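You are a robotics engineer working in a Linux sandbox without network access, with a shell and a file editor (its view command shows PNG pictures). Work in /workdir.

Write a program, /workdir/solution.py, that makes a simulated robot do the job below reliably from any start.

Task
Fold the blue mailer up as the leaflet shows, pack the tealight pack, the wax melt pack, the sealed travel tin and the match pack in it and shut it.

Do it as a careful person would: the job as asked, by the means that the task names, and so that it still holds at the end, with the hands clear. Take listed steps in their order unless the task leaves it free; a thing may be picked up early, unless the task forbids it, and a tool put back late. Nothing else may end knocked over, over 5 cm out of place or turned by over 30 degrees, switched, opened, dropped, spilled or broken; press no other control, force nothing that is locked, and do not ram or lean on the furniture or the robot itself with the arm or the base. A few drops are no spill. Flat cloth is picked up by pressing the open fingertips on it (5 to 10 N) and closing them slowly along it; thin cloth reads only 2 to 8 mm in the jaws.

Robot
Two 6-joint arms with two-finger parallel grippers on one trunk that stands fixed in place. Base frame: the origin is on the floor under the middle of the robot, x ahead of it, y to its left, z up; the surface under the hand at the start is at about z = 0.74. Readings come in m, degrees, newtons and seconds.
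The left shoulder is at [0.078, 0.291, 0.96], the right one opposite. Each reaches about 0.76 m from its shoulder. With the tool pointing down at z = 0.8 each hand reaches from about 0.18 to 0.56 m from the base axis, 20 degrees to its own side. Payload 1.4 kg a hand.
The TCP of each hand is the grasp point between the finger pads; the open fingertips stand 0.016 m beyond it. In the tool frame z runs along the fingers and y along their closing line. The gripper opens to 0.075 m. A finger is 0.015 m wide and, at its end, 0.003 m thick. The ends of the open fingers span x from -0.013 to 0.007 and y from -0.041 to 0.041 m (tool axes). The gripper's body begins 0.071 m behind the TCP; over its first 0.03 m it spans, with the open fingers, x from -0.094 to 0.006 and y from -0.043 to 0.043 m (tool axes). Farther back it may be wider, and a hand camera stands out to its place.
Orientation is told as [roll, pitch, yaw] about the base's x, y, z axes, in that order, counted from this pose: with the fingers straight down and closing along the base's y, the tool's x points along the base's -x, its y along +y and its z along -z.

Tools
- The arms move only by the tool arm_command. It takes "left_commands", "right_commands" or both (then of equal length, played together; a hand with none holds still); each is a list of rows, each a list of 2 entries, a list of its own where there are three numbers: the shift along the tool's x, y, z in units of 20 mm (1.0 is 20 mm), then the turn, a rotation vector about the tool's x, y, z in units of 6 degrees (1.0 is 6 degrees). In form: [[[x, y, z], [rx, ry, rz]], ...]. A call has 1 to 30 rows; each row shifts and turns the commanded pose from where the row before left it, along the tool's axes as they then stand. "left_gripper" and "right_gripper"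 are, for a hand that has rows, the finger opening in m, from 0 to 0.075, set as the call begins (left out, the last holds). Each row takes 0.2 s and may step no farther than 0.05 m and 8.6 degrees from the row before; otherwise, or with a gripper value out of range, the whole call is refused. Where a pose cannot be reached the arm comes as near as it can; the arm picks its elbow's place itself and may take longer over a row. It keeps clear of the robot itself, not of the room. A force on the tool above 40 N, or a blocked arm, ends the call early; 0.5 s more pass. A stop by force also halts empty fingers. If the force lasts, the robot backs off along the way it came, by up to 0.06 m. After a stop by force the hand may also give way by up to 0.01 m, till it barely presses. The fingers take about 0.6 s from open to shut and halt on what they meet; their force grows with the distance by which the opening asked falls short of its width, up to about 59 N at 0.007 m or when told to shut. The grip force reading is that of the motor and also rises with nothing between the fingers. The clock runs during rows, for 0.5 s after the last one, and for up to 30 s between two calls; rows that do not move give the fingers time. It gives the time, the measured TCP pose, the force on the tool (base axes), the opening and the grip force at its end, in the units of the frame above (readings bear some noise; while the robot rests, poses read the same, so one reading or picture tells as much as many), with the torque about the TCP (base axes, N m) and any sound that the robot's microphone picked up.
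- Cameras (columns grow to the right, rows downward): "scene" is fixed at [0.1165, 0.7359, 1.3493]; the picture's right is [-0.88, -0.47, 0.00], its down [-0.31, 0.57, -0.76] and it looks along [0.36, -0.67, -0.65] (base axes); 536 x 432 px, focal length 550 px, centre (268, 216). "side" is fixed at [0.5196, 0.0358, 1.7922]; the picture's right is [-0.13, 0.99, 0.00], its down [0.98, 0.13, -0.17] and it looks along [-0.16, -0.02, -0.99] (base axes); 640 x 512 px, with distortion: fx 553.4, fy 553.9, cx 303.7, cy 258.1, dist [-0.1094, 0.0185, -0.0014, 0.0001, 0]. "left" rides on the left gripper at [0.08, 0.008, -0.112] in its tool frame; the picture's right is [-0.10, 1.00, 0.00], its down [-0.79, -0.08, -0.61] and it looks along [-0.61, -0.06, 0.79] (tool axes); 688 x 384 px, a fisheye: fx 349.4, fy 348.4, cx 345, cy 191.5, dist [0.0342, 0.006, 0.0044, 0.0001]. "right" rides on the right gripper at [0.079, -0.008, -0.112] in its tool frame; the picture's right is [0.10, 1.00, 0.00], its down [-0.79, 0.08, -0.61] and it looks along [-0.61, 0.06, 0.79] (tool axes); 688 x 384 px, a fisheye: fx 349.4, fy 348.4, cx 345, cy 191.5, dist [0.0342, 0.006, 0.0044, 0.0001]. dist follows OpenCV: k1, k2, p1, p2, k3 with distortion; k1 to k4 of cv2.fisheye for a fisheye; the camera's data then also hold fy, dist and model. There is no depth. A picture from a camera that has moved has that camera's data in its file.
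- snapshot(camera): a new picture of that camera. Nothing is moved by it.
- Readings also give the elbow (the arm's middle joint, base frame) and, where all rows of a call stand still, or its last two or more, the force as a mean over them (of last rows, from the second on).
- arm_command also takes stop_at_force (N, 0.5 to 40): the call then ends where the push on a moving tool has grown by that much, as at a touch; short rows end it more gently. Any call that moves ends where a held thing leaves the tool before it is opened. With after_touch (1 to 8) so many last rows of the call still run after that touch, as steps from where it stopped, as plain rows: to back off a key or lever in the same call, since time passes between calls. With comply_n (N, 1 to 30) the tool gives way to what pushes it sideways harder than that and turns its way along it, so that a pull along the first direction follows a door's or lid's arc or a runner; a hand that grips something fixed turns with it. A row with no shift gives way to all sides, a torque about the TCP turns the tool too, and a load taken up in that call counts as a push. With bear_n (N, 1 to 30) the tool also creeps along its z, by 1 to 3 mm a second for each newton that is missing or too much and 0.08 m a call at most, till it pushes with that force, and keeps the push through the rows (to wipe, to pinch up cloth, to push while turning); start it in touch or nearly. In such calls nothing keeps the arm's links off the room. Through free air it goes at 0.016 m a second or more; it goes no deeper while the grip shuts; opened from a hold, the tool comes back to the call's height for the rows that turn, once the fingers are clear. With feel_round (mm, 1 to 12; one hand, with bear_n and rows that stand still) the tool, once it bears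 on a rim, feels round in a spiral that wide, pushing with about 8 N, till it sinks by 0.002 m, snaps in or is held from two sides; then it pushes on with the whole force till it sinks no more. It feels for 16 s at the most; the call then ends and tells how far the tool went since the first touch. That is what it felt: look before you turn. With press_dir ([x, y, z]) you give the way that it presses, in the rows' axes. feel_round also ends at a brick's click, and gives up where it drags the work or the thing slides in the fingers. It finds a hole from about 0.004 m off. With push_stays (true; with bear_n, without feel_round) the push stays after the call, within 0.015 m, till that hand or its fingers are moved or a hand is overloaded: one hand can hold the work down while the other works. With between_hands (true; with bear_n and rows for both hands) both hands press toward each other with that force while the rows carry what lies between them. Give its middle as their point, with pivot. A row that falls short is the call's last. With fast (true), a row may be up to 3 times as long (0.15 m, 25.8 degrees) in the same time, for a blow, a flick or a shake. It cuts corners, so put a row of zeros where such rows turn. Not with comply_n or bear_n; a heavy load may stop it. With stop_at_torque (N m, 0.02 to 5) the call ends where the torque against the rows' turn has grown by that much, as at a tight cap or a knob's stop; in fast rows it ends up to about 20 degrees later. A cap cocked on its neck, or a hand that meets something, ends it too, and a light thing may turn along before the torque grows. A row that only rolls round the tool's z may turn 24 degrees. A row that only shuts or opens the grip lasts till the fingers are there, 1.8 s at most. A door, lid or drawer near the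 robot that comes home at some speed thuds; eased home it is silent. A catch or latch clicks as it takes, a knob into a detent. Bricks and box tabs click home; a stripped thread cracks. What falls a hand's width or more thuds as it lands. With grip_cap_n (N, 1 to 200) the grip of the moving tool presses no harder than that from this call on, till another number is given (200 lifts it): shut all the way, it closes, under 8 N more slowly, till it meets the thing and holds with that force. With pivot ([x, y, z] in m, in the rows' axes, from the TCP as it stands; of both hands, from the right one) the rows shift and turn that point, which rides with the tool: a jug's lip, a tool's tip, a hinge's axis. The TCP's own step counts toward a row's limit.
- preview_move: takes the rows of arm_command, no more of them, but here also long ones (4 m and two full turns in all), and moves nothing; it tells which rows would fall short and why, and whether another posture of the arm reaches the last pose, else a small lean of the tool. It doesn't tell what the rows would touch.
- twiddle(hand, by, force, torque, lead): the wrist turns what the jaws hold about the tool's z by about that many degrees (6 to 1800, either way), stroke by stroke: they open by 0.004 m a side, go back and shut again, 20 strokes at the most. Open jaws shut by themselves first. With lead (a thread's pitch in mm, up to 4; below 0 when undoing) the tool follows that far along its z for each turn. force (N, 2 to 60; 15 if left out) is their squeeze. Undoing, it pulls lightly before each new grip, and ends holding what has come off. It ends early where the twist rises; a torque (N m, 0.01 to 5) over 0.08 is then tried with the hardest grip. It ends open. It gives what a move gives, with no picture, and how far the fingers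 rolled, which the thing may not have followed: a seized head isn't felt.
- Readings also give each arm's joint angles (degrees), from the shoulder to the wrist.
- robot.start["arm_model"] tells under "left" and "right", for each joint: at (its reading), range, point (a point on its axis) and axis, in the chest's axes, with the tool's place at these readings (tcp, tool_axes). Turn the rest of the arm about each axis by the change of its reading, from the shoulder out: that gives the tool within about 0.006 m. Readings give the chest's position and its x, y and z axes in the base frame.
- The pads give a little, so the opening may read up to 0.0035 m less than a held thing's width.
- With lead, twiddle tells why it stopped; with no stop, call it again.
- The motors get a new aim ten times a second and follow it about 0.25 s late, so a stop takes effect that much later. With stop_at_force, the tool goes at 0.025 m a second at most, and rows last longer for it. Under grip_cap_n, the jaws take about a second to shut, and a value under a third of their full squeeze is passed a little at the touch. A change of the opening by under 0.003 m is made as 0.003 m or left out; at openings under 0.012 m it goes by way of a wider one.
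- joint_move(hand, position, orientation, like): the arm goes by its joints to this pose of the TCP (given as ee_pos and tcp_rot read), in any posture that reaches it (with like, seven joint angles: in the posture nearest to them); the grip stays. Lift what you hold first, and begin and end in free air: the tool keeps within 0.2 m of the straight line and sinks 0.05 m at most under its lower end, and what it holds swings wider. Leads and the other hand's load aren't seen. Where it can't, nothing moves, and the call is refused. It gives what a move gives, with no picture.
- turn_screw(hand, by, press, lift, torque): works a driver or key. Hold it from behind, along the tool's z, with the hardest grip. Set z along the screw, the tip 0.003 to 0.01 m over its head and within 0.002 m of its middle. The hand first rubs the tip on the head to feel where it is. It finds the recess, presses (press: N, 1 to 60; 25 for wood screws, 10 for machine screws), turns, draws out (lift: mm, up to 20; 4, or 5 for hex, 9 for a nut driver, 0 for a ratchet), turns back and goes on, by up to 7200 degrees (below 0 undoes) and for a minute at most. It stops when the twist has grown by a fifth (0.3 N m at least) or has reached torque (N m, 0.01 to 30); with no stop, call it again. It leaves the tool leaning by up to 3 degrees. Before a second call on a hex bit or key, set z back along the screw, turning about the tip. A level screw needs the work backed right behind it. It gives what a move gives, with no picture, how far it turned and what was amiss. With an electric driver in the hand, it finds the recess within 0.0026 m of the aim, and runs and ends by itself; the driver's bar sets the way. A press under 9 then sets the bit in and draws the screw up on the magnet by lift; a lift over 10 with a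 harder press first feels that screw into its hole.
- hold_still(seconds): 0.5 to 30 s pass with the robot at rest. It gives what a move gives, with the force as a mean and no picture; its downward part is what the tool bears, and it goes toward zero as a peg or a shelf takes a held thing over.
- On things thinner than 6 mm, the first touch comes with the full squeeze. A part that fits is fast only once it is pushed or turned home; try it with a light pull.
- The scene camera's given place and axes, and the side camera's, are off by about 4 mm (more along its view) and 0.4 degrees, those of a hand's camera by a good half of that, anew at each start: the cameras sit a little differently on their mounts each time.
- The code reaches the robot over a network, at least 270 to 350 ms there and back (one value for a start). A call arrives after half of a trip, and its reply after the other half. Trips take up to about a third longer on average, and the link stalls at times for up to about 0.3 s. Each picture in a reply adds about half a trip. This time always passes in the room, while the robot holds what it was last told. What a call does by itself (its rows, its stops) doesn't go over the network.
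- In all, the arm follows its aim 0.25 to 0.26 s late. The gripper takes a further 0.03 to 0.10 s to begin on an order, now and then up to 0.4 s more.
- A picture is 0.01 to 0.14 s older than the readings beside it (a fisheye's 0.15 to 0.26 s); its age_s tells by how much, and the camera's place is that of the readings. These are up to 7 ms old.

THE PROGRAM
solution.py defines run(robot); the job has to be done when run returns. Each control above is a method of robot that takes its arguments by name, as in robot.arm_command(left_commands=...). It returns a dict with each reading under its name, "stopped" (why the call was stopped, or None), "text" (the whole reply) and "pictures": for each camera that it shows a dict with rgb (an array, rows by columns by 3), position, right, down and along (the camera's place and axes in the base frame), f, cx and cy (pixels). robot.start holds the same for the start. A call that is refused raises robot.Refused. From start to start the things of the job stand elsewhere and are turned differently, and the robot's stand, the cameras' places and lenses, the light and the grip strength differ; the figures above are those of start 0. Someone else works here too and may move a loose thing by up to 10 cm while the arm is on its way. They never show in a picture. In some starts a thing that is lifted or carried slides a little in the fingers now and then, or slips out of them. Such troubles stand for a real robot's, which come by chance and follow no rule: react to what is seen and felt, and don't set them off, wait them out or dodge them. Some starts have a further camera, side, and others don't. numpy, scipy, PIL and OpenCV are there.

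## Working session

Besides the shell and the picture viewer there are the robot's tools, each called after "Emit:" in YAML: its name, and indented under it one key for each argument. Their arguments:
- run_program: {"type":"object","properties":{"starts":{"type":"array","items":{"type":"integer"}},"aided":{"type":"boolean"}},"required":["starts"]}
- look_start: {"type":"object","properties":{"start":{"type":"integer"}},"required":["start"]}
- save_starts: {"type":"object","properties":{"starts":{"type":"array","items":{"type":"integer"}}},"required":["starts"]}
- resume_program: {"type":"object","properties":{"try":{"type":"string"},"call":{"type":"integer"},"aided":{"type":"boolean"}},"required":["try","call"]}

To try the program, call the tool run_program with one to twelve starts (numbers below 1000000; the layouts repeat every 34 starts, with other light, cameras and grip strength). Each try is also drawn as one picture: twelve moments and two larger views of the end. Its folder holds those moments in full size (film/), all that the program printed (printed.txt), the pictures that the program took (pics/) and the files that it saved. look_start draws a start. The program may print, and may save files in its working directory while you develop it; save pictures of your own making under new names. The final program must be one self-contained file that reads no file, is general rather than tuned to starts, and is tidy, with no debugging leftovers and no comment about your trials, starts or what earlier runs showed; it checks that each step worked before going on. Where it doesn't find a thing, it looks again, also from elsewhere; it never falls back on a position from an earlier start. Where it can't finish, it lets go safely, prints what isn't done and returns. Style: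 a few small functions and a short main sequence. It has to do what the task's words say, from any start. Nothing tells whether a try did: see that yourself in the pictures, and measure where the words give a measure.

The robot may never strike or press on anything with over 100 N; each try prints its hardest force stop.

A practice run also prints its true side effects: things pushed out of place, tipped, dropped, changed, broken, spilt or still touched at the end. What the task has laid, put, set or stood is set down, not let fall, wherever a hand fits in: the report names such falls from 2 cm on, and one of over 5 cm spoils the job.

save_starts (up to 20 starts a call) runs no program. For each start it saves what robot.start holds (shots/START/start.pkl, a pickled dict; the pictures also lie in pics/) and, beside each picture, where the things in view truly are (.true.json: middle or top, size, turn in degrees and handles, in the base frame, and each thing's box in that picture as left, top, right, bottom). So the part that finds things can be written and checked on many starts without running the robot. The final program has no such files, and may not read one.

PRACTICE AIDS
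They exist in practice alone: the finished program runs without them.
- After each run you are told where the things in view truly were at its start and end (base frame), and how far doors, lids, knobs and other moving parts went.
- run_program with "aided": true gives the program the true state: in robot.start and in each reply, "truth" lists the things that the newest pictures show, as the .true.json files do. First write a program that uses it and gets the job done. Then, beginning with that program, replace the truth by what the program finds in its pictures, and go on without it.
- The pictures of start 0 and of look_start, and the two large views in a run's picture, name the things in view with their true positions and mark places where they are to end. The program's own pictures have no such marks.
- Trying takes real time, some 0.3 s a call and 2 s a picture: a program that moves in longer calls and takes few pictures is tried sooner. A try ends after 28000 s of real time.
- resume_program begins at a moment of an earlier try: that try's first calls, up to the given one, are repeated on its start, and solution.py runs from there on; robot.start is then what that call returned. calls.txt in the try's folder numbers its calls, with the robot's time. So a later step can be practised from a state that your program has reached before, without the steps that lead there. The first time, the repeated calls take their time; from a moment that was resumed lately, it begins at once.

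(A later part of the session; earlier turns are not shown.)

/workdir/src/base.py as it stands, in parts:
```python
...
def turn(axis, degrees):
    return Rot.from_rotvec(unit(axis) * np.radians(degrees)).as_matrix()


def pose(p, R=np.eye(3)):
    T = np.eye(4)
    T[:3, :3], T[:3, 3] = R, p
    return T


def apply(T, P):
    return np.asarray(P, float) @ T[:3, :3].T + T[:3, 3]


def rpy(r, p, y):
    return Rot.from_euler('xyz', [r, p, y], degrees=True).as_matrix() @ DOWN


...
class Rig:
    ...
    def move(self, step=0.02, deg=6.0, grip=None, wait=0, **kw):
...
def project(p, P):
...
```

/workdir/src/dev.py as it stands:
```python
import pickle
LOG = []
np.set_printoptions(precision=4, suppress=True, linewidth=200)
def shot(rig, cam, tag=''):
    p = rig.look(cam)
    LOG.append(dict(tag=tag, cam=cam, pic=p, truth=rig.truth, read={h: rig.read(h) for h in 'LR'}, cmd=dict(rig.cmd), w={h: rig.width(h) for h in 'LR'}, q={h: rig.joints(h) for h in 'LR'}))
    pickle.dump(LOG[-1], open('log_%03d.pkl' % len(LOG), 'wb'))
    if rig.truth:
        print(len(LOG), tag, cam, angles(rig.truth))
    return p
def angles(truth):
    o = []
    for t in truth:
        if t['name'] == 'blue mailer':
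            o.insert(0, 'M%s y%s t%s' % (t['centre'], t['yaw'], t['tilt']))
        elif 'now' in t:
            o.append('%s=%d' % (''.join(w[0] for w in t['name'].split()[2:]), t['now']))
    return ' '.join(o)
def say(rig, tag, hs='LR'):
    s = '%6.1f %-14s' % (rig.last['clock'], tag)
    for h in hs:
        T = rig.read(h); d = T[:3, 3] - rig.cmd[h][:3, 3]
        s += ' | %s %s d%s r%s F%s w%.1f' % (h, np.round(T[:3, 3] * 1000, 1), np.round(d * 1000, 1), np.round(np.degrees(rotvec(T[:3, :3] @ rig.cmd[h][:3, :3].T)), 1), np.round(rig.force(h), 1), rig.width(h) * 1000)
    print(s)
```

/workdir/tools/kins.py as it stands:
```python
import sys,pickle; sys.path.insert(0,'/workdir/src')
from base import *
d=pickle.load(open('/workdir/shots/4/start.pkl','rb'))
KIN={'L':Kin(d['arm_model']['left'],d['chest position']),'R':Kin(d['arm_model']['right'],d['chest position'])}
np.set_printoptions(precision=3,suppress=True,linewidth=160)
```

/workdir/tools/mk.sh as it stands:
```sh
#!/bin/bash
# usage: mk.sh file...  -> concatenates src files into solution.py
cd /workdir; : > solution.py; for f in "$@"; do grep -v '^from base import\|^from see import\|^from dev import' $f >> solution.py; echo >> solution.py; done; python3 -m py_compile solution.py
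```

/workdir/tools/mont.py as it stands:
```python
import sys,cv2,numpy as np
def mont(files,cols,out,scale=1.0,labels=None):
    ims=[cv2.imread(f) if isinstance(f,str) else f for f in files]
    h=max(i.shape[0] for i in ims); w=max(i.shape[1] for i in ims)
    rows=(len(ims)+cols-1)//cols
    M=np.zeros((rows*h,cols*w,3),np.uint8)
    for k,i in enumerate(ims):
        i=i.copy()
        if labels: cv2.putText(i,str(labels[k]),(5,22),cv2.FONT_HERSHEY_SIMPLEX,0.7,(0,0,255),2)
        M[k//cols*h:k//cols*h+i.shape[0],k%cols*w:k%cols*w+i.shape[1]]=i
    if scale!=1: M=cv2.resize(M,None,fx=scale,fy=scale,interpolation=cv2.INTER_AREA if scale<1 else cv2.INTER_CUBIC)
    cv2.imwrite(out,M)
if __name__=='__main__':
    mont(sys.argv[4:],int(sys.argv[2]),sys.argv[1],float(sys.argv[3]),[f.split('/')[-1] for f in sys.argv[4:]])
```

Emit:
run_program:
  starts: [4]

```text
start 4: the program ran to its end; ended at 25 s after 15 calls; force stops 0; side effects: none; picture: runs/004_start4/film.png
truly, at the start (base frame, m): blue mailer middle [0.426, 0.05, 0.741], turned -88.0 degrees; tealight pack middle [0.369, 0.321, 0.749], turned 16.0 degrees; blue mailer inside top [0.43, 0.05, 0.743], turned -88.0 degrees; wax melt pack middle [0.477, 0.34, 0.749], turned -47.0 degrees; sealed travel tin middle [0.514, -0.243, 0.75], turned -172.0 degrees; match pack middle [0.483, -0.314, 0.748], turned -15.0 degrees; blue mailer right front ear middle [0.343, -0.069, 0.741], turned to -0.0 degrees (shut 90.0, open 0.0); blue mailer left front ear middle [0.335, 0.163, 0.741], turned to -0.0 degrees (shut 90.0, open 0.0); blue mailer right inner wall middle [0.433, -0.137, 0.741], turned to 0.0 degrees (shut 90.0, open 0.0); blue mailer right wall top middle [0.432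, -0.105, 0.741], turned to 0.0 degrees (shut 90.0, open 0.0); blue mailer right outer wall middle [0.43, -0.072, 0.741], turned to -0.0 degrees (shut 90.0, open 0.0); blue mailer front wall middle [0.338, 0.047, 0.741], turned to 0.0 degrees (shut 90.0, open 0.0); blue mailer left outer wall middle [0.421, 0.172, 0.741], turned to -0.0 degrees (shut 90.0, open 0.0); blue mailer left wall top middle [0.42, 0.205, 0.741], turned to 0.0 degrees (shut 90.0, open 0.0); blue mailer left inner wall middle [0.419, 0.237, 0.741], turned to 0.0 degrees (shut 90.0, open 0.0); blue mailer right back ear middle [0.517, -0.063, 0.741], turned to 0.0 degrees (shut 90.0, open 0.0)
truly, at the end (base frame, m): blue mailer middle [0.426, 0.05, 0.741], turned -88.0 degrees; tealight pack middle [0.369, 0.321, 0.749], turned 16.0 degrees; blue mailer inside top [0.43, 0.05, 0.743], turned -88.0 degrees; wax melt pack middle [0.477, 0.34, 0.749], turned -47.0 degrees; sealed travel tin middle [0.514, -0.243, 0.75], turned -172.0 degrees; match pack middle [0.483, -0.314, 0.748], turned -15.0 degrees; blue mailer front wall middle [0.338, 0.047, 0.741], turned to 0.0 degrees (shut 90.0, open 0.0); blue mailer left front ear middle [0.335, 0.163, 0.741], turned to -0.0 degrees (shut 90.0, open 0.0); blue mailer right front ear middle [0.343, -0.069, 0.741], turned to -0.0 degrees (shut 90.0, open 0.0); blue mailer left outer wall middle [0.421, 0.172, 0.741], turned to -0.0 degrees (shut 90.0, open 0.0); blue mailer left wall top middle [0.42, 0.205, 0.741], turned to 0.0 degrees (shut 90.0, open 0.0); blue mailer right wall top middle [0.432, -0.105, 0.741], turned to 0.0 degrees (shut 90.0, open 0.0); blue mailer right outer wall middle [0.43, -0.072, 0.741], turned to -0.0 degrees (shut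 90.0, open 0.0); blue mailer right inner wall middle [0.433, -0.137, 0.741], turned to 0.0 degrees (shut 90.0, open 0.0); blue mailer back wall middle [0.514, 0.053, 0.741], turned to -0.0 degrees (shut 90.0, open 0.0); blue mailer left inner wall middle [0.419, 0.237, 0.741], turned to 0.0 degrees (shut 90.0, open 0.0)
truly, parts that move: blue mailer right front ear turns from 90 (shut) to 0 (open) degrees: -0 at the start, -0 to -0 on the way, -0 at the end; blue mailer left front ear turns from 90 (shut) to 0 (open) degrees: -0 at the start, -0 to -0 on the way, -0 at the end; blue mailer right inner wall turns from 90 (shut) to 0 (open) degrees: 0 at the start, 0 to 0 on the way, 0 at the end; blue mailer right wall top turns from 90 (shut) to 0 (open) degrees: 0 at the start, 0 to 0 on the way, 0 at the end; blue mailer right outer wall turns from 90 (shut) to 0 (open) degrees: -0 at the start, -0 to -0 on the way, -0 at the end; blue mailer front wall turns from 90 (shut) to 0 (open) degrees: 0 at the start, 0 to 0 on the way, 0 at the end; blue mailer left outer wall turns from 90 (shut) to 0 (open) degrees: -0 at the start, -0 to -0 on the way, -0 at the end; blue mailer left wall top turns from 90 (shut) to 0 (open) degrees: 0 at the start, 0 to 0 on the way, 0 at the end
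   4.5 a              | L [358.4  92.7 861.3] d[-1.6  2.7  1.3] r[ 0.3 -0.1  0. ] F[-1.6  1.6  0.4] w74.9 | R [ 329.7 -100.3  901.2] d[-0.3 -0.3  1.2] r[-0.2 -0.2 -0.3] F[0.8 0.2 1. ] w74.9
   7.9 a              | L [359.9  91.  859.8] d[-0.1  1.  -0.2] r[ 0.2 -0.1  0.1] F[-0.3  0.7  0. ] w0.0 | R [ 329.6 -100.3  901.2] d[-0.4 -0.3  1.2] r[-0.2 -0.2 -0.4] F[0.3 0.2 0.5] w74.9
  13.2 b              | L [358.5  91.3 857.8] d[-1.5  1.3 -2.2] r[0.3 0.2 0. ] F[ 4.3 -3.5 -0.1] w0.0 | R [ 329.6 -100.4  901.1] d[-0.4 -0.4  1.1] r[-0.2 -0.1 -0.4] F[0.4 0.2 0.2] w74.9
  16.0 b              | L [358.9  91.2 857.7] d[-1.1  1.2 -2.3] r[ 0.2  0.2 -0.1] F[ 0.1  0.  -0.2] w74.9 | R [ 329.5 -100.4  901. ] d[-0.5 -0.4  1. ] r[-0.2 -0.1 -0.4] F[0.2 0.1 0.7] w74.9
  19.4 b              | L [359.7  88.8 861.1] d[-0.3 -1.2  1.1] r[-0.1 -0.3 -0.4] F[-1.   0.3 -0.2] w74.9 | R [ 329.5 -100.4  900.9] d[-0.5 -0.4  0.9] r[-0.2 -0.1 -0.4] F[0.1 0.4 0.6] w74.9
  24.2 b              | L [358.2  89.5 858.5] d[-1.8 -0.5 -1.5] r[ 0.3  0.3 -0.2] F[ 3.2 -2.  -0.1] w74.9 | R [ 329.5 -100.5  900.9] d[-0.5 -0.5  0.9] r[-0.2 -0.1 -0.4] F[0.4 0.4 0.2] w74.9
```

```bash
cd /workdir; cat > tools/logs.py <<'E'
import sys,glob,pickle; sys.path.insert(0,'/workdir/src'); sys.path.insert(0,'/workdir/tools')
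from base import *
from mont import mont
def lastrun(): return sorted(glob.glob('/workdir/runs/*'))[-1]
def logs(run=None):
    if run is None: run=lastrun()
    elif isinstance(run,int): run=glob.glob('/workdir/runs/%03d_*'%run)[0]
    return [pickle.load(open(f,'rb')) for f in sorted(glob.glob(run+'/log_*.pkl'))]
if __name__=='__main__':
    a=sys.argv
    L=logs(int(a[1]) if a[1]!='-' else None)
    idx=[int(x) for x in a[4].split(',')] if len(a)>4 else range(1,len(L)+1)
    mont([L[i-1]['pic']['rgb'][...,::-1] for i in idx],int(a[2]),'/workdir/view/a.png',float(a[3]),[f"{i} {L[i-1]['tag']}" for i in idx])
E
python3 tools/logs.py - 3 0.95
```

```text
(no output)
```

View /workdir/view/a.png

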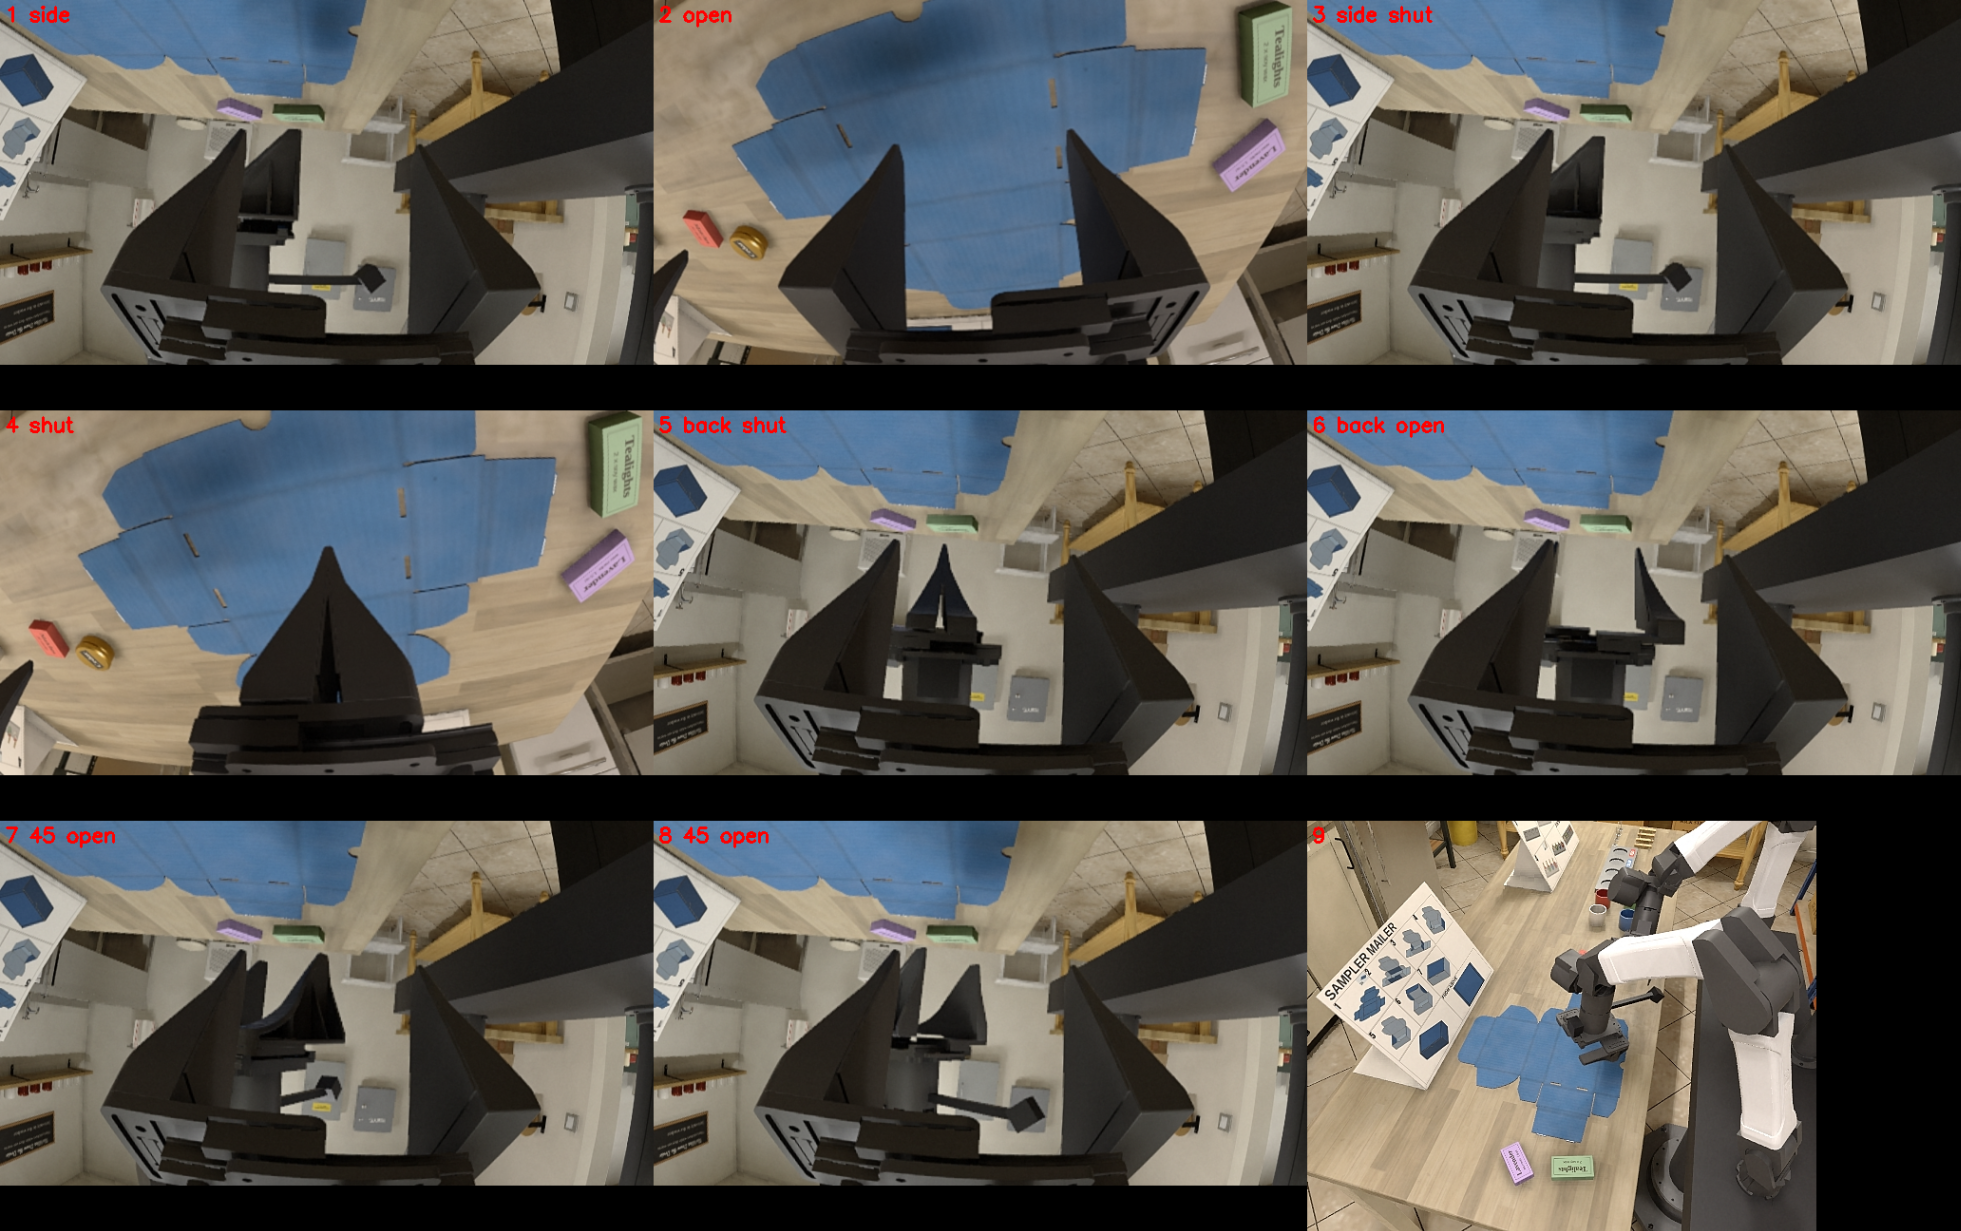

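```bash
cd /workdir; python3 - <<'E'
import sys; sys.path.insert(0,'/workdir/tools')
from logs import *
L=logs()
def rect(l,plane,off):
    res=0.00033
    a=np.arange(-0.11,0.11,res); z=np.arange(-0.14,0.04,res)
    A,Z=np.meshgrid(a,z)
    P=np.stack([A,np.full_like(A,off),Z],-1) if plane=='xz' else np.stack([np.full_like(A,off),A,Z],-1)
    uv=project(l['pic'],apply(l['read']['L'],P)).astype(np.float32)
    im=cv2.remap(l['pic']['rgb'],uv[...,0],uv[...,1],cv2.INTER_CUBIC)[...,::-1]
    im=(255*(im/255.)**0.55).astype(np.uint8).copy()
    for v in range(-100,101,20):
        x=int((v/1000+.11)/res); cv2.line(im,(x,0),(x,999),(0,200,0) if v else (0,0,255),1); cv2.putText(im,str(v),(x,12),0,.4,(0,0,255))
    for v in range(-140,41,20):
        y=int((v/1000+.14)/res); cv2.line(im,(0,y),(999,y),(0,200,0) if v else (0,0,255),1); cv2.putText(im,str(v),(0,y),0,.4,(0,0,255))
    return im
mont([rect(L[0],'xz',-0.0375),rect(L[2],'xz',0),rect(L[4],'yz',-0.005),rect(L[5],'yz',-0.005)],2,'view/a.png')
E
```

```text
(no output)
```

View /workdir/view/a.png

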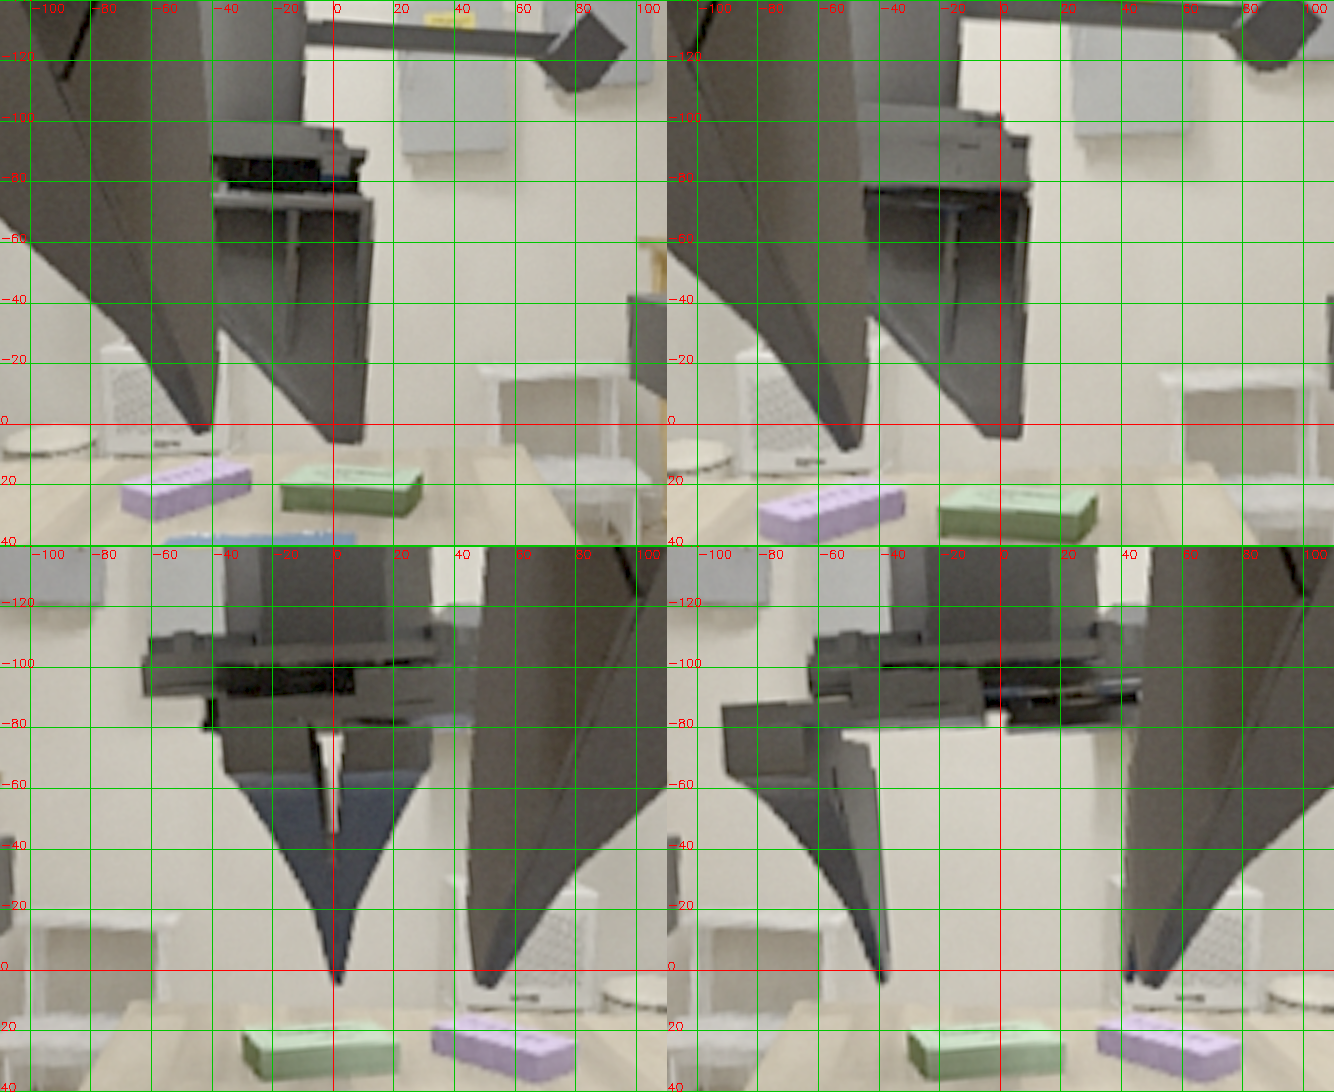

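```bash
cd /workdir; cat >> src/dev.py <<'E'
TIP = np.array([0.001, 0.0, 0.016])
def truthM(truth):
    m = [t for t in truth if t['name'] == 'blue mailer'][0]
    return pose([m['centre'][0], m['centre'][1], 0.74], turn([0, 0, 1], m['yaw']))
def at(M, p, R):
    P = apply(M, np.array(p) / 1000.0)
    return pose(P - R @ TIP, R)
E
cat > src/e2.py <<'E'
def run(robot):
    rig = Rig(robot)
    M = truthM(robot.start['truth'])
    RL = rpy(-15,0,0); RR = rpy(35,0,0)
    rig.move(L=at(M,[-50,0,40],RL), R=at(M,[240,0,40],RR), grip={'L':0,'R':0}, wait=2)
    for z in [15,10,5,0,-5,-10]:
        rig.move(L=at(M,[-50,0,z],RL), R=at(M,[240,0,max(z,-5)],RR), step=0.005, wait=2); say(rig,'z%d'%z)
    shot(rig,'right'); shot(rig,'scene')
    for x in [230,220,215,210,205,200,190]:
        rig.move(R=at(M,[x,0,-3],RR), step=0.003, wait=2); say(rig,'x%d'%x)
        if x<=210: shot(rig,'right',str(x))
    for z in [5,15,30]:
        rig.move(R=at(M,[190,0,z],RR), step=0.003, wait=2); say(rig,'z%d'%z)
        shot(rig,'right',str(z))
    shot(rig,'scene')
E
tools/mk.sh src/base.py src/dev.py src/e2.py
```

```text
(no output)
```

Emit:
run_program:
  starts: [4]
  aided: true

```text
start 4: the program ran to its end; ended at 38 s after 27 calls; force stops 0; side effects: sampler box is still touched; picture: runs/005_start4/film.png
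truly, at the start (base frame, m): blue mailer middle [0.426, 0.05, 0.741], turned -88.0 degrees; tealight pack middle [0.369, 0.321, 0.749], turned 16.0 degrees; blue mailer inside top [0.43, 0.05, 0.743], turned -88.0 degrees; wax melt pack middle [0.477, 0.34, 0.749], turned -47.0 degrees; sealed travel tin middle [0.514, -0.243, 0.75], turned -172.0 degrees; match pack middle [0.483, -0.314, 0.748], turned -15.0 degrees; blue mailer right front ear middle [0.343, -0.069, 0.741], turned to -0.0 degrees (shut 90.0, open 0.0); blue mailer left front ear middle [0.335, 0.163, 0.741], turned to -0.0 degrees (shut 90.0, open 0.0); blue mailer right inner wall middle [0.433, -0.137, 0.741], turned to 0.0 degrees (shut 90.0, open 0.0); blue mailer right wall top middle [0.432, -0.105, 0.741], turned to 0.0 degrees (shut 90.0, open 0.0); blue mailer right outer wall middle [0.43, -0.072, 0.741], turned to -0.0 degrees (shut 90.0, open 0.0); blue mailer front wall middle [0.338, 0.047, 0.741], turned to 0.0 degrees (shut 90.0, open 0.0); blue mailer left outer wall middle [0.421, 0.172, 0.741], turned to -0.0 degrees (shut 90.0, open 0.0); blue mailer left wall top middle [0.42, 0.205, 0.741], turned to 0.0 degrees (shut 90.0, open 0.0); blue mailer left inner wall middle [0.419, 0.237, 0.741], turned to 0.0 degrees (shut 90.0, open 0.0); blue mailer right back ear middle [0.517, -0.063, 0.741], turned to 0.0 degrees (shut 90.0, open 0.0)
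truly, at the end (base frame, m): blue mailer middle [0.426, 0.051, 0.741], turned -88.0 degrees; tealight pack middle [0.369, 0.321, 0.749], turned 16.0 degrees; blue mailer inside top [0.43, 0.052, 0.743], turned -88.0 degrees; wax melt pack middle [0.477, 0.34, 0.749], turned -47.0 degrees; sealed travel tin middle [0.514, -0.243, 0.75], turned -172.0 degrees; match pack middle [0.483, -0.314, 0.748], turned -15.0 degrees; blue mailer right inner wall middle [0.432, -0.135, 0.742], turned to -0.0 degrees (shut 90.0, open 0.0); blue mailer right wall top middle [0.431, -0.103, 0.742], turned to -0.0 degrees (shut 90.0, open 0.0); blue mailer left outer wall middle [0.422, 0.174, 0.742], turned to 0.0 degrees (shut 90.0, open 0.0); blue mailer right outer wall middle [0.43, -0.071, 0.742], turned to 0.0 degrees (shut 90.0, open 0.0); blue mailer back wall middle [0.514, 0.055, 0.741], turned to -0.0 degrees (shut 90.0, open 0.0); blue mailer front wall middle [0.338, 0.048, 0.742], turned to 0.0 degrees (shut 90.0, open 0.0); blue mailer left wall top middle [0.421, 0.206, 0.742], turned to -0.0 degrees (shut 90.0, open 0.0); blue mailer left back ear middle [0.509, 0.17, 0.742], turned to 0.0 degrees (shut 90.0, open 0.0); blue mailer left front ear middle [0.335, 0.164, 0.742], turned to 0.0 degrees (shut 90.0, open 0.0); blue mailer right front ear middle [0.343, -0.068, 0.742], turned to 0.0 degrees (shut 90.0, open 0.0)
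truly, parts that move: blue mailer right front ear turns from 90 (shut) to 0 (open) degrees: -0 at the start, -0 to -0 on the way, 0 at the end; blue mailer left front ear turns from 90 (shut) to 0 (open) degrees: -0 at the start, -0 to -0 on the way, 0 at the end; blue mailer right inner wall turns from 90 (shut) to 0 (open) degrees: 0 at the start, 0 to 0 on the way, -0 at the end; blue mailer right wall top turns from 90 (shut) to 0 (open) degrees: 0 at the start, 0 to 0 on the way, -0 at the end; blue mailer right outer wall turns from 90 (shut) to 0 (open) degrees: -0 at the start, -0 to -0 on the way, 0 at the end; blue mailer front wall turns from 90 (shut) to 0 (open) degrees: 0 at the start, 0 to 0 on the way, 0 at the end; blue mailer left outer wall turns from 90 (shut) to 0 (open) degrees: -0 at the start, -0 to -0 on the way, 0 at the end; blue mailer left wall top turns from 90 (shut) to 0 (open) degrees: 0 at the start, 0 to 0 on the way, -0 at the end
 758.4] d[ 1.1 -0.5 12.9] r[ 0.2 -0.1  0.1] F[-1.8  1.2  5.5] w0.0 | R [ 436.9 -189.3  758.9] d[  2.2 -10.3   8.8] r[ 0.   0.1 -1.1] F[ 2.8 -4.6  3.8] w0.0
  20.3 x215           | L [426.4 103.6 758.4] d[ 1.1 -0.5 12.9] r[ 0.2 -0.1  0.1] F[-1.9  1.2  5.8] w0.0 | R [ 438.3 -184.6  759. ] d[  3.8 -10.6   8.9] r[-0.3 -0.2 -1.1] F[ 1.6 -4.6  4.5] w0.0
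  21.9 x210           | L [426.4 103.5 758.4] d[ 1.1 -0.6 12.9] r[ 0.2 -0.1  0.1] F[-2.3  1.4  5.8] w0.0 | R [ 439.  -181.1  759. ] d[  4.7 -12.1   8.9] r[-0.4 -0.4 -1.2] F[ 1.9 -4.9  5.3] w0.0
3 210 right M[0.426, 0.05, 0.741] y-88.0 t0 riw=0 low=0 rwt=0 bw=0 fw=0 lwt=0 lbe=0 row=0 lfe=0 liw=0
  24.2 x205           | L [426.4 103.5 758.5] d[ 1.1 -0.6 13. ] r[0.1 0.  0.1] F[-2.4  1.   5.7] w0.0 | R [ 437.9 -173.   759. ] d[ 3.7 -8.9  8.9] r[-0.6 -0.4 -0.6] F[ 1.5 -3.4  4.2] w0.0
4 205 right M[0.426, 0.05, 0.741] y-88.0 t0 riw=0 rwt=0 low=0 bw=0 row=0 fw=0 lwt=0 lbe=0 lfe=0 rbe=0
  26.4 x200           | L [426.4 103.5 758.4] d[ 1.1 -0.6 12.9] r[0.1 0.  0.1] F[-1.7  0.9  5.9] w0.0 | R [ 437.8 -172.5  759. ] d[  3.8 -13.4   8.9] r[-0.7 -0.4 -0.9] F[ 0.4 -5.8  5.6] w0.0
5 200 right M[0.426, 0.05, 0.741] y-88.0 t0 riw=0 rwt=0 low=0 bw=0 row=0 fw=0 lwt=0 lbe=0 lfe=0 rbe=0
  29.0 x190           | L [426.4 103.5 758.4] d[ 1.1 -0.6 12.9] r[0.1 0.  0.1] F[-1.8  1.   5.4] w0.0 | R [ 437.8 -171.3  759.1] d[  4.2 -22.2   9. ] r[-1.5  0.1 -1.8] F[ 1.3 -9.4  7.1] w0.0
6 190 right M[0.426, 0.05, 0.741] y-88.0 t0 riw=0 rwt=0 low=0 bw=0 row=0 fw=0 lwt=0 lbe=0 lfe=0 rbe=0
  31.4 z5             | L [426.4 103.5 758.4] d[ 1.1 -0.6 12.9] r[0.1 0.  0.1] F[-1.8  1.2  6.1] w0.0 | R [ 437.7 -170.9  759.6] d[  4.1 -21.8   1.5] r[-2.5 -0.2 -1.5] F[ 2.7 -6.6  2.5] w0.0
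7 5 right M[0.426, 0.05, 0.741] y-88.0 t0 riw=0 rwt=0 low=0 bw=0 row=0 fw=0 lwt=0 lbe=0 lfe=0 rbe=0
  34.0 z15            | L [426.3 103.5 758.5] d[ 1.  -0.6 13. ] r[0.1 0.  0.1] F[-1.9  1.8  5.9] w0.0 | R [ 436.8 -170.2  759.9] d[  3.2 -21.1  -8.2] r[-3.2 -0.3 -1.2] F[ 4.  -5.5 -1.4] w0.0
8 15 right M[0.426, 0.051, 0.741] y-88.0 t0 riw=0 rwt=0 low=0 bw=0 row=0 fw=0 lwt=0 lbe=0 lfe=0 rbe=0
  37.0 z30            | L [426.4 103.5 758.5] d[ 1.1 -0.6 13. ] r[-0.   0.1  0.2] F[-1.5  1.   4.8] w0.0 | R [ 432.6 -154.4  777. ] d[-1.  -5.3 -6.1] r[-1.2 -0.1 -0.1] F[ 1.5 -0.2 -2.2] w0.0
9 30 right M[0.426, 0.051, 0.741] y-88.0 t0 riw=0 rwt=0 low=0 row=0 bw=0 fw=0 lwt=0 lbe=0 lfe=0 rfe=0
10  scene M[0.426, 0.051, 0.741] y-88.0 t0 riw=0 rwt=0 low=0 row=0 bw=0 fw=0 lwt=0 lbe=0 lfe=0 rfe=0
```

```bash
cd /workdir; python3 tools/logs.py - 4 0.7; head -14 $(ls -d runs/* | tail -1)/printed.txt
```

```text
   6.0 z15            | L [425.7 104.5 774. ] d[0.4 0.4 3.5] r[0.4 0.  0.1] F[-2.2  0.6  1.7] w0.0 | R [ 434.9 -199.3  770.6] d[-0.5 -0.3  2.5] r[-0.3  0.1  0. ] F[-2.2  0.4  1.5] w0.0
   7.5 z10            | L [425.9 104.1 768.2] d[ 0.6 -0.   2.7] r[ 0.3 -0.2  0.1] F[-0.4  0.   1.1] w0.0 | R [ 436.2 -199.2  765.9] d[ 0.8 -0.2  2.8] r[-0.3 -0.2 -0. ] F[-0.1  0.4  1.2] w0.0
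   8.9 z5             | L [426.1 103.9 763.9] d[ 0.8 -0.2  3.4] r[ 0.3 -0.2  0.1] F[ 0.2 -0.1  1.2] w0.0 | R [ 435.9 -199.6  760.8] d[ 0.5 -0.6  2.7] r[-0.3 -0.1 -0. ] F[0.1 0.2 1.3] w0.0
  10.4 z0             | L [426.6 103.9 759.1] d[ 1.3 -0.2  3.6] r[ 0.3 -0.1  0.1] F[-1.4 -0.   1.8] w0.0 | R [ 435.9 -199.4  758.8] d[ 0.5 -0.4  5.7] r[-0.3 -0.1 -0. ] F[-0.7 -0.3  3.8] w0.0
  11.9 z-5            | L [426.5 103.7 758.7] d[ 1.2 -0.4  8.2] r[ 0.3 -0.1  0.1] F[-0.9  0.3  4.1] w0.0 | R [ 435.8 -199.   758.5] d[ 0.4  0.  10.4] r[ 0.1 -0.1 -0.1] F[-1.8 -0.4  5.2] w0.0
  13.3 z-10           | L [426.4 103.7 758.4] d[ 1.1 -0.4 12.9] r[ 0.3 -0.1  0.1] F[-2.1  1.3  6.2] w0.0 | R [ 435.8 -199.1  758.5] d[ 0.4 -0.1 10.4] r[ 0.1 -0.1 -0.1] F[-0.8 -0.4  4.4] w0.0
1  right M[0.426, 0.05, 0.741] y-88.0 t0 riw=0 low=0 rwt=0 bw=0 fw=0 lwt=0 lbe=0 lfe=0 row=0 liw=0
2  scene M[0.426, 0.05, 0.741] y-88.0 t0 riw=0 low=0 rwt=0 bw=0 fw=0 lwt=0 lbe=0 lfe=0 row=0 liw=0
  16.5 x230           | L [426.4 103.7 758.4] d[ 1.1 -0.4 12.9] r[ 0.3 -0.1  0.1] F[-1.7  1.   5.6] w0.0 | R [ 435.9 -196.5  758.8] d[ 0.9 -7.5  8.7] r[ 0.2  0.3 -0.8] F[ 2.6 -3.7  3.9] w0.0
  18.6 x220           | L [426.4 103.6 758.4] d[ 1.1 -0.5 12.9] r[ 0.2 -0.1  0.1] F[-1.8  1.2  5.5] w0.0 | R [ 436.9 -189.3  758.9] d[  2.2 -10.3   8.8] r[ 0.   0.1 -1.1] F[ 2.8 -4.6  3.8] w0.0
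  20.3 x215           | L [426.4 103.6 758.4] d[ 1.1 -0.5 12.9] r[ 0.2 -0.1  0.1] F[-1.9  1.2  5.8] w0.0 | R [ 438.3 -184.6  759. ] d[  3.8 -10.6   8.9] r[-0.3 -0.2 -1.1] F[ 1.6 -4.6  4.5] w0.0
  21.9 x210           | L [426.4 103.5 758.4] d[ 1.1 -0.6 12.9] r[ 0.2 -0.1  0.1] F[-2.3  1.4  5.8] w0.0 | R [ 439.  -181.1  759. ] d[  4.7 -12.1   8.9] r[-0.4 -0.4 -1.2] F[ 1.9 -4.9  5.3] w0.0
3 210 right M[0.426, 0.05, 0.741] y-88.0 t0 riw=0 low=0 rwt=0 bw=0 fw=0 lwt=0 lbe=0 row=0 lfe=0 liw=0
  24.2 x205           | L [426.4 103.5 758.5] d[ 1.1 -0.6 13. ] r[0.1 0.  0.1] F[-2.4  1.   5.7] w0.0 | R [ 437.9 -173.   759. ] d[ 3.7 -8.9  8.9] r[-0.6 -0.4 -0.6] F[ 1.5 -3.4  4.2] w0.0
```

View /workdir/view/a.png

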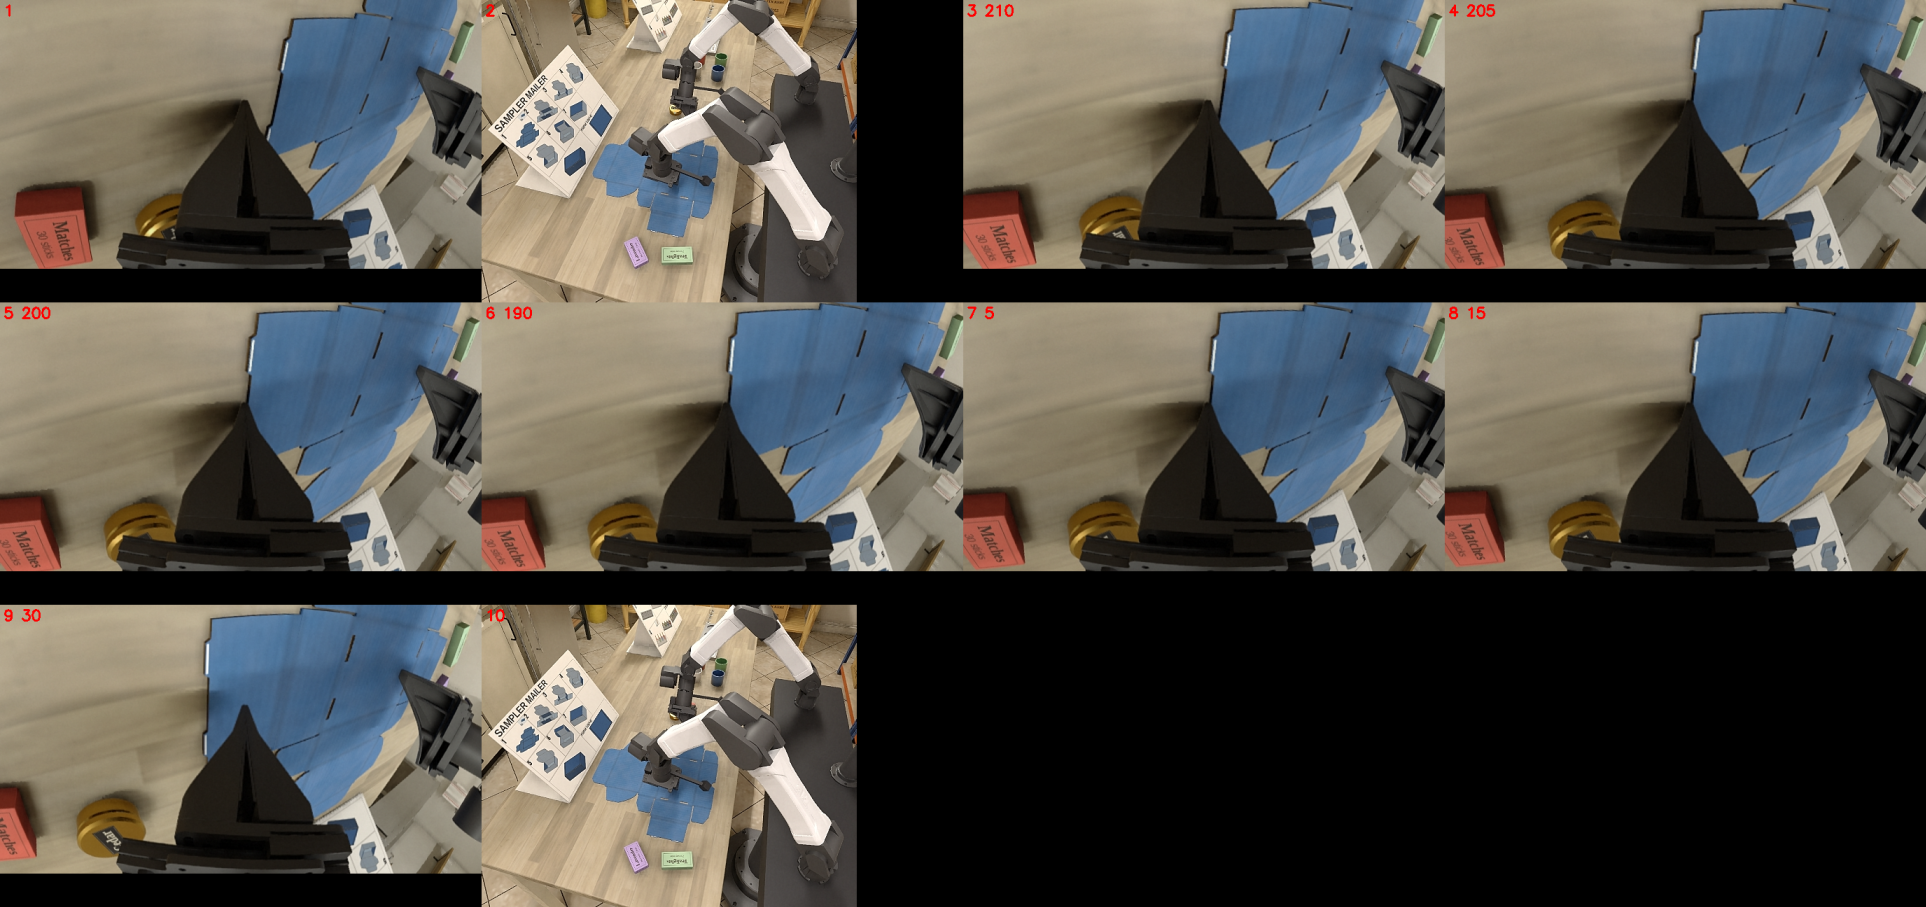

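```bash
cd /workdir
cat > src/e3.py <<'E'
def run(robot):
    rig = Rig(robot)
    M = truthM(robot.start['truth'])
    RL = rpy(-15,0,0)
    def fa(p, R, w=0.075):
        T = at(M, p, R); T[:3,3] += R[:,1]*w/2; return T
    rig.move(L=at(M,[-50,0,40],RL), R=fa([240,0,40],rpy(20,0,0)), grip={'L':0}, wait=2)
    rig.move(L=at(M,[-50,0,-20],RL), step=0.01)
    for tilt in [10,20,35,50]:
        RR = rpy(tilt,0,0)
        rig.move(R=fa([228,0,30],RR))
        rig.move(R=fa([228,0,-3],RR), step=0.005, wait=1); say(rig,'down','R')
        rig.move(R=fa([190,0,-3],RR), step=0.004, wait=2); say(rig,'in','R')
        shot(rig,'right','%d in'%tilt)
        rig.move(R=fa([190,0,25],RR), step=0.002, wait=2); say(rig,'up','R')
        shot(rig,'right','%d up'%tilt)
        rig.move(R=fa([240,0,30],RR), step=0.01, wait=2)
        shot(rig,'right','%d out'%tilt)
E
tools/mk.sh src/base.py src/dev.py src/e3.py
```

```text
(no output)
```

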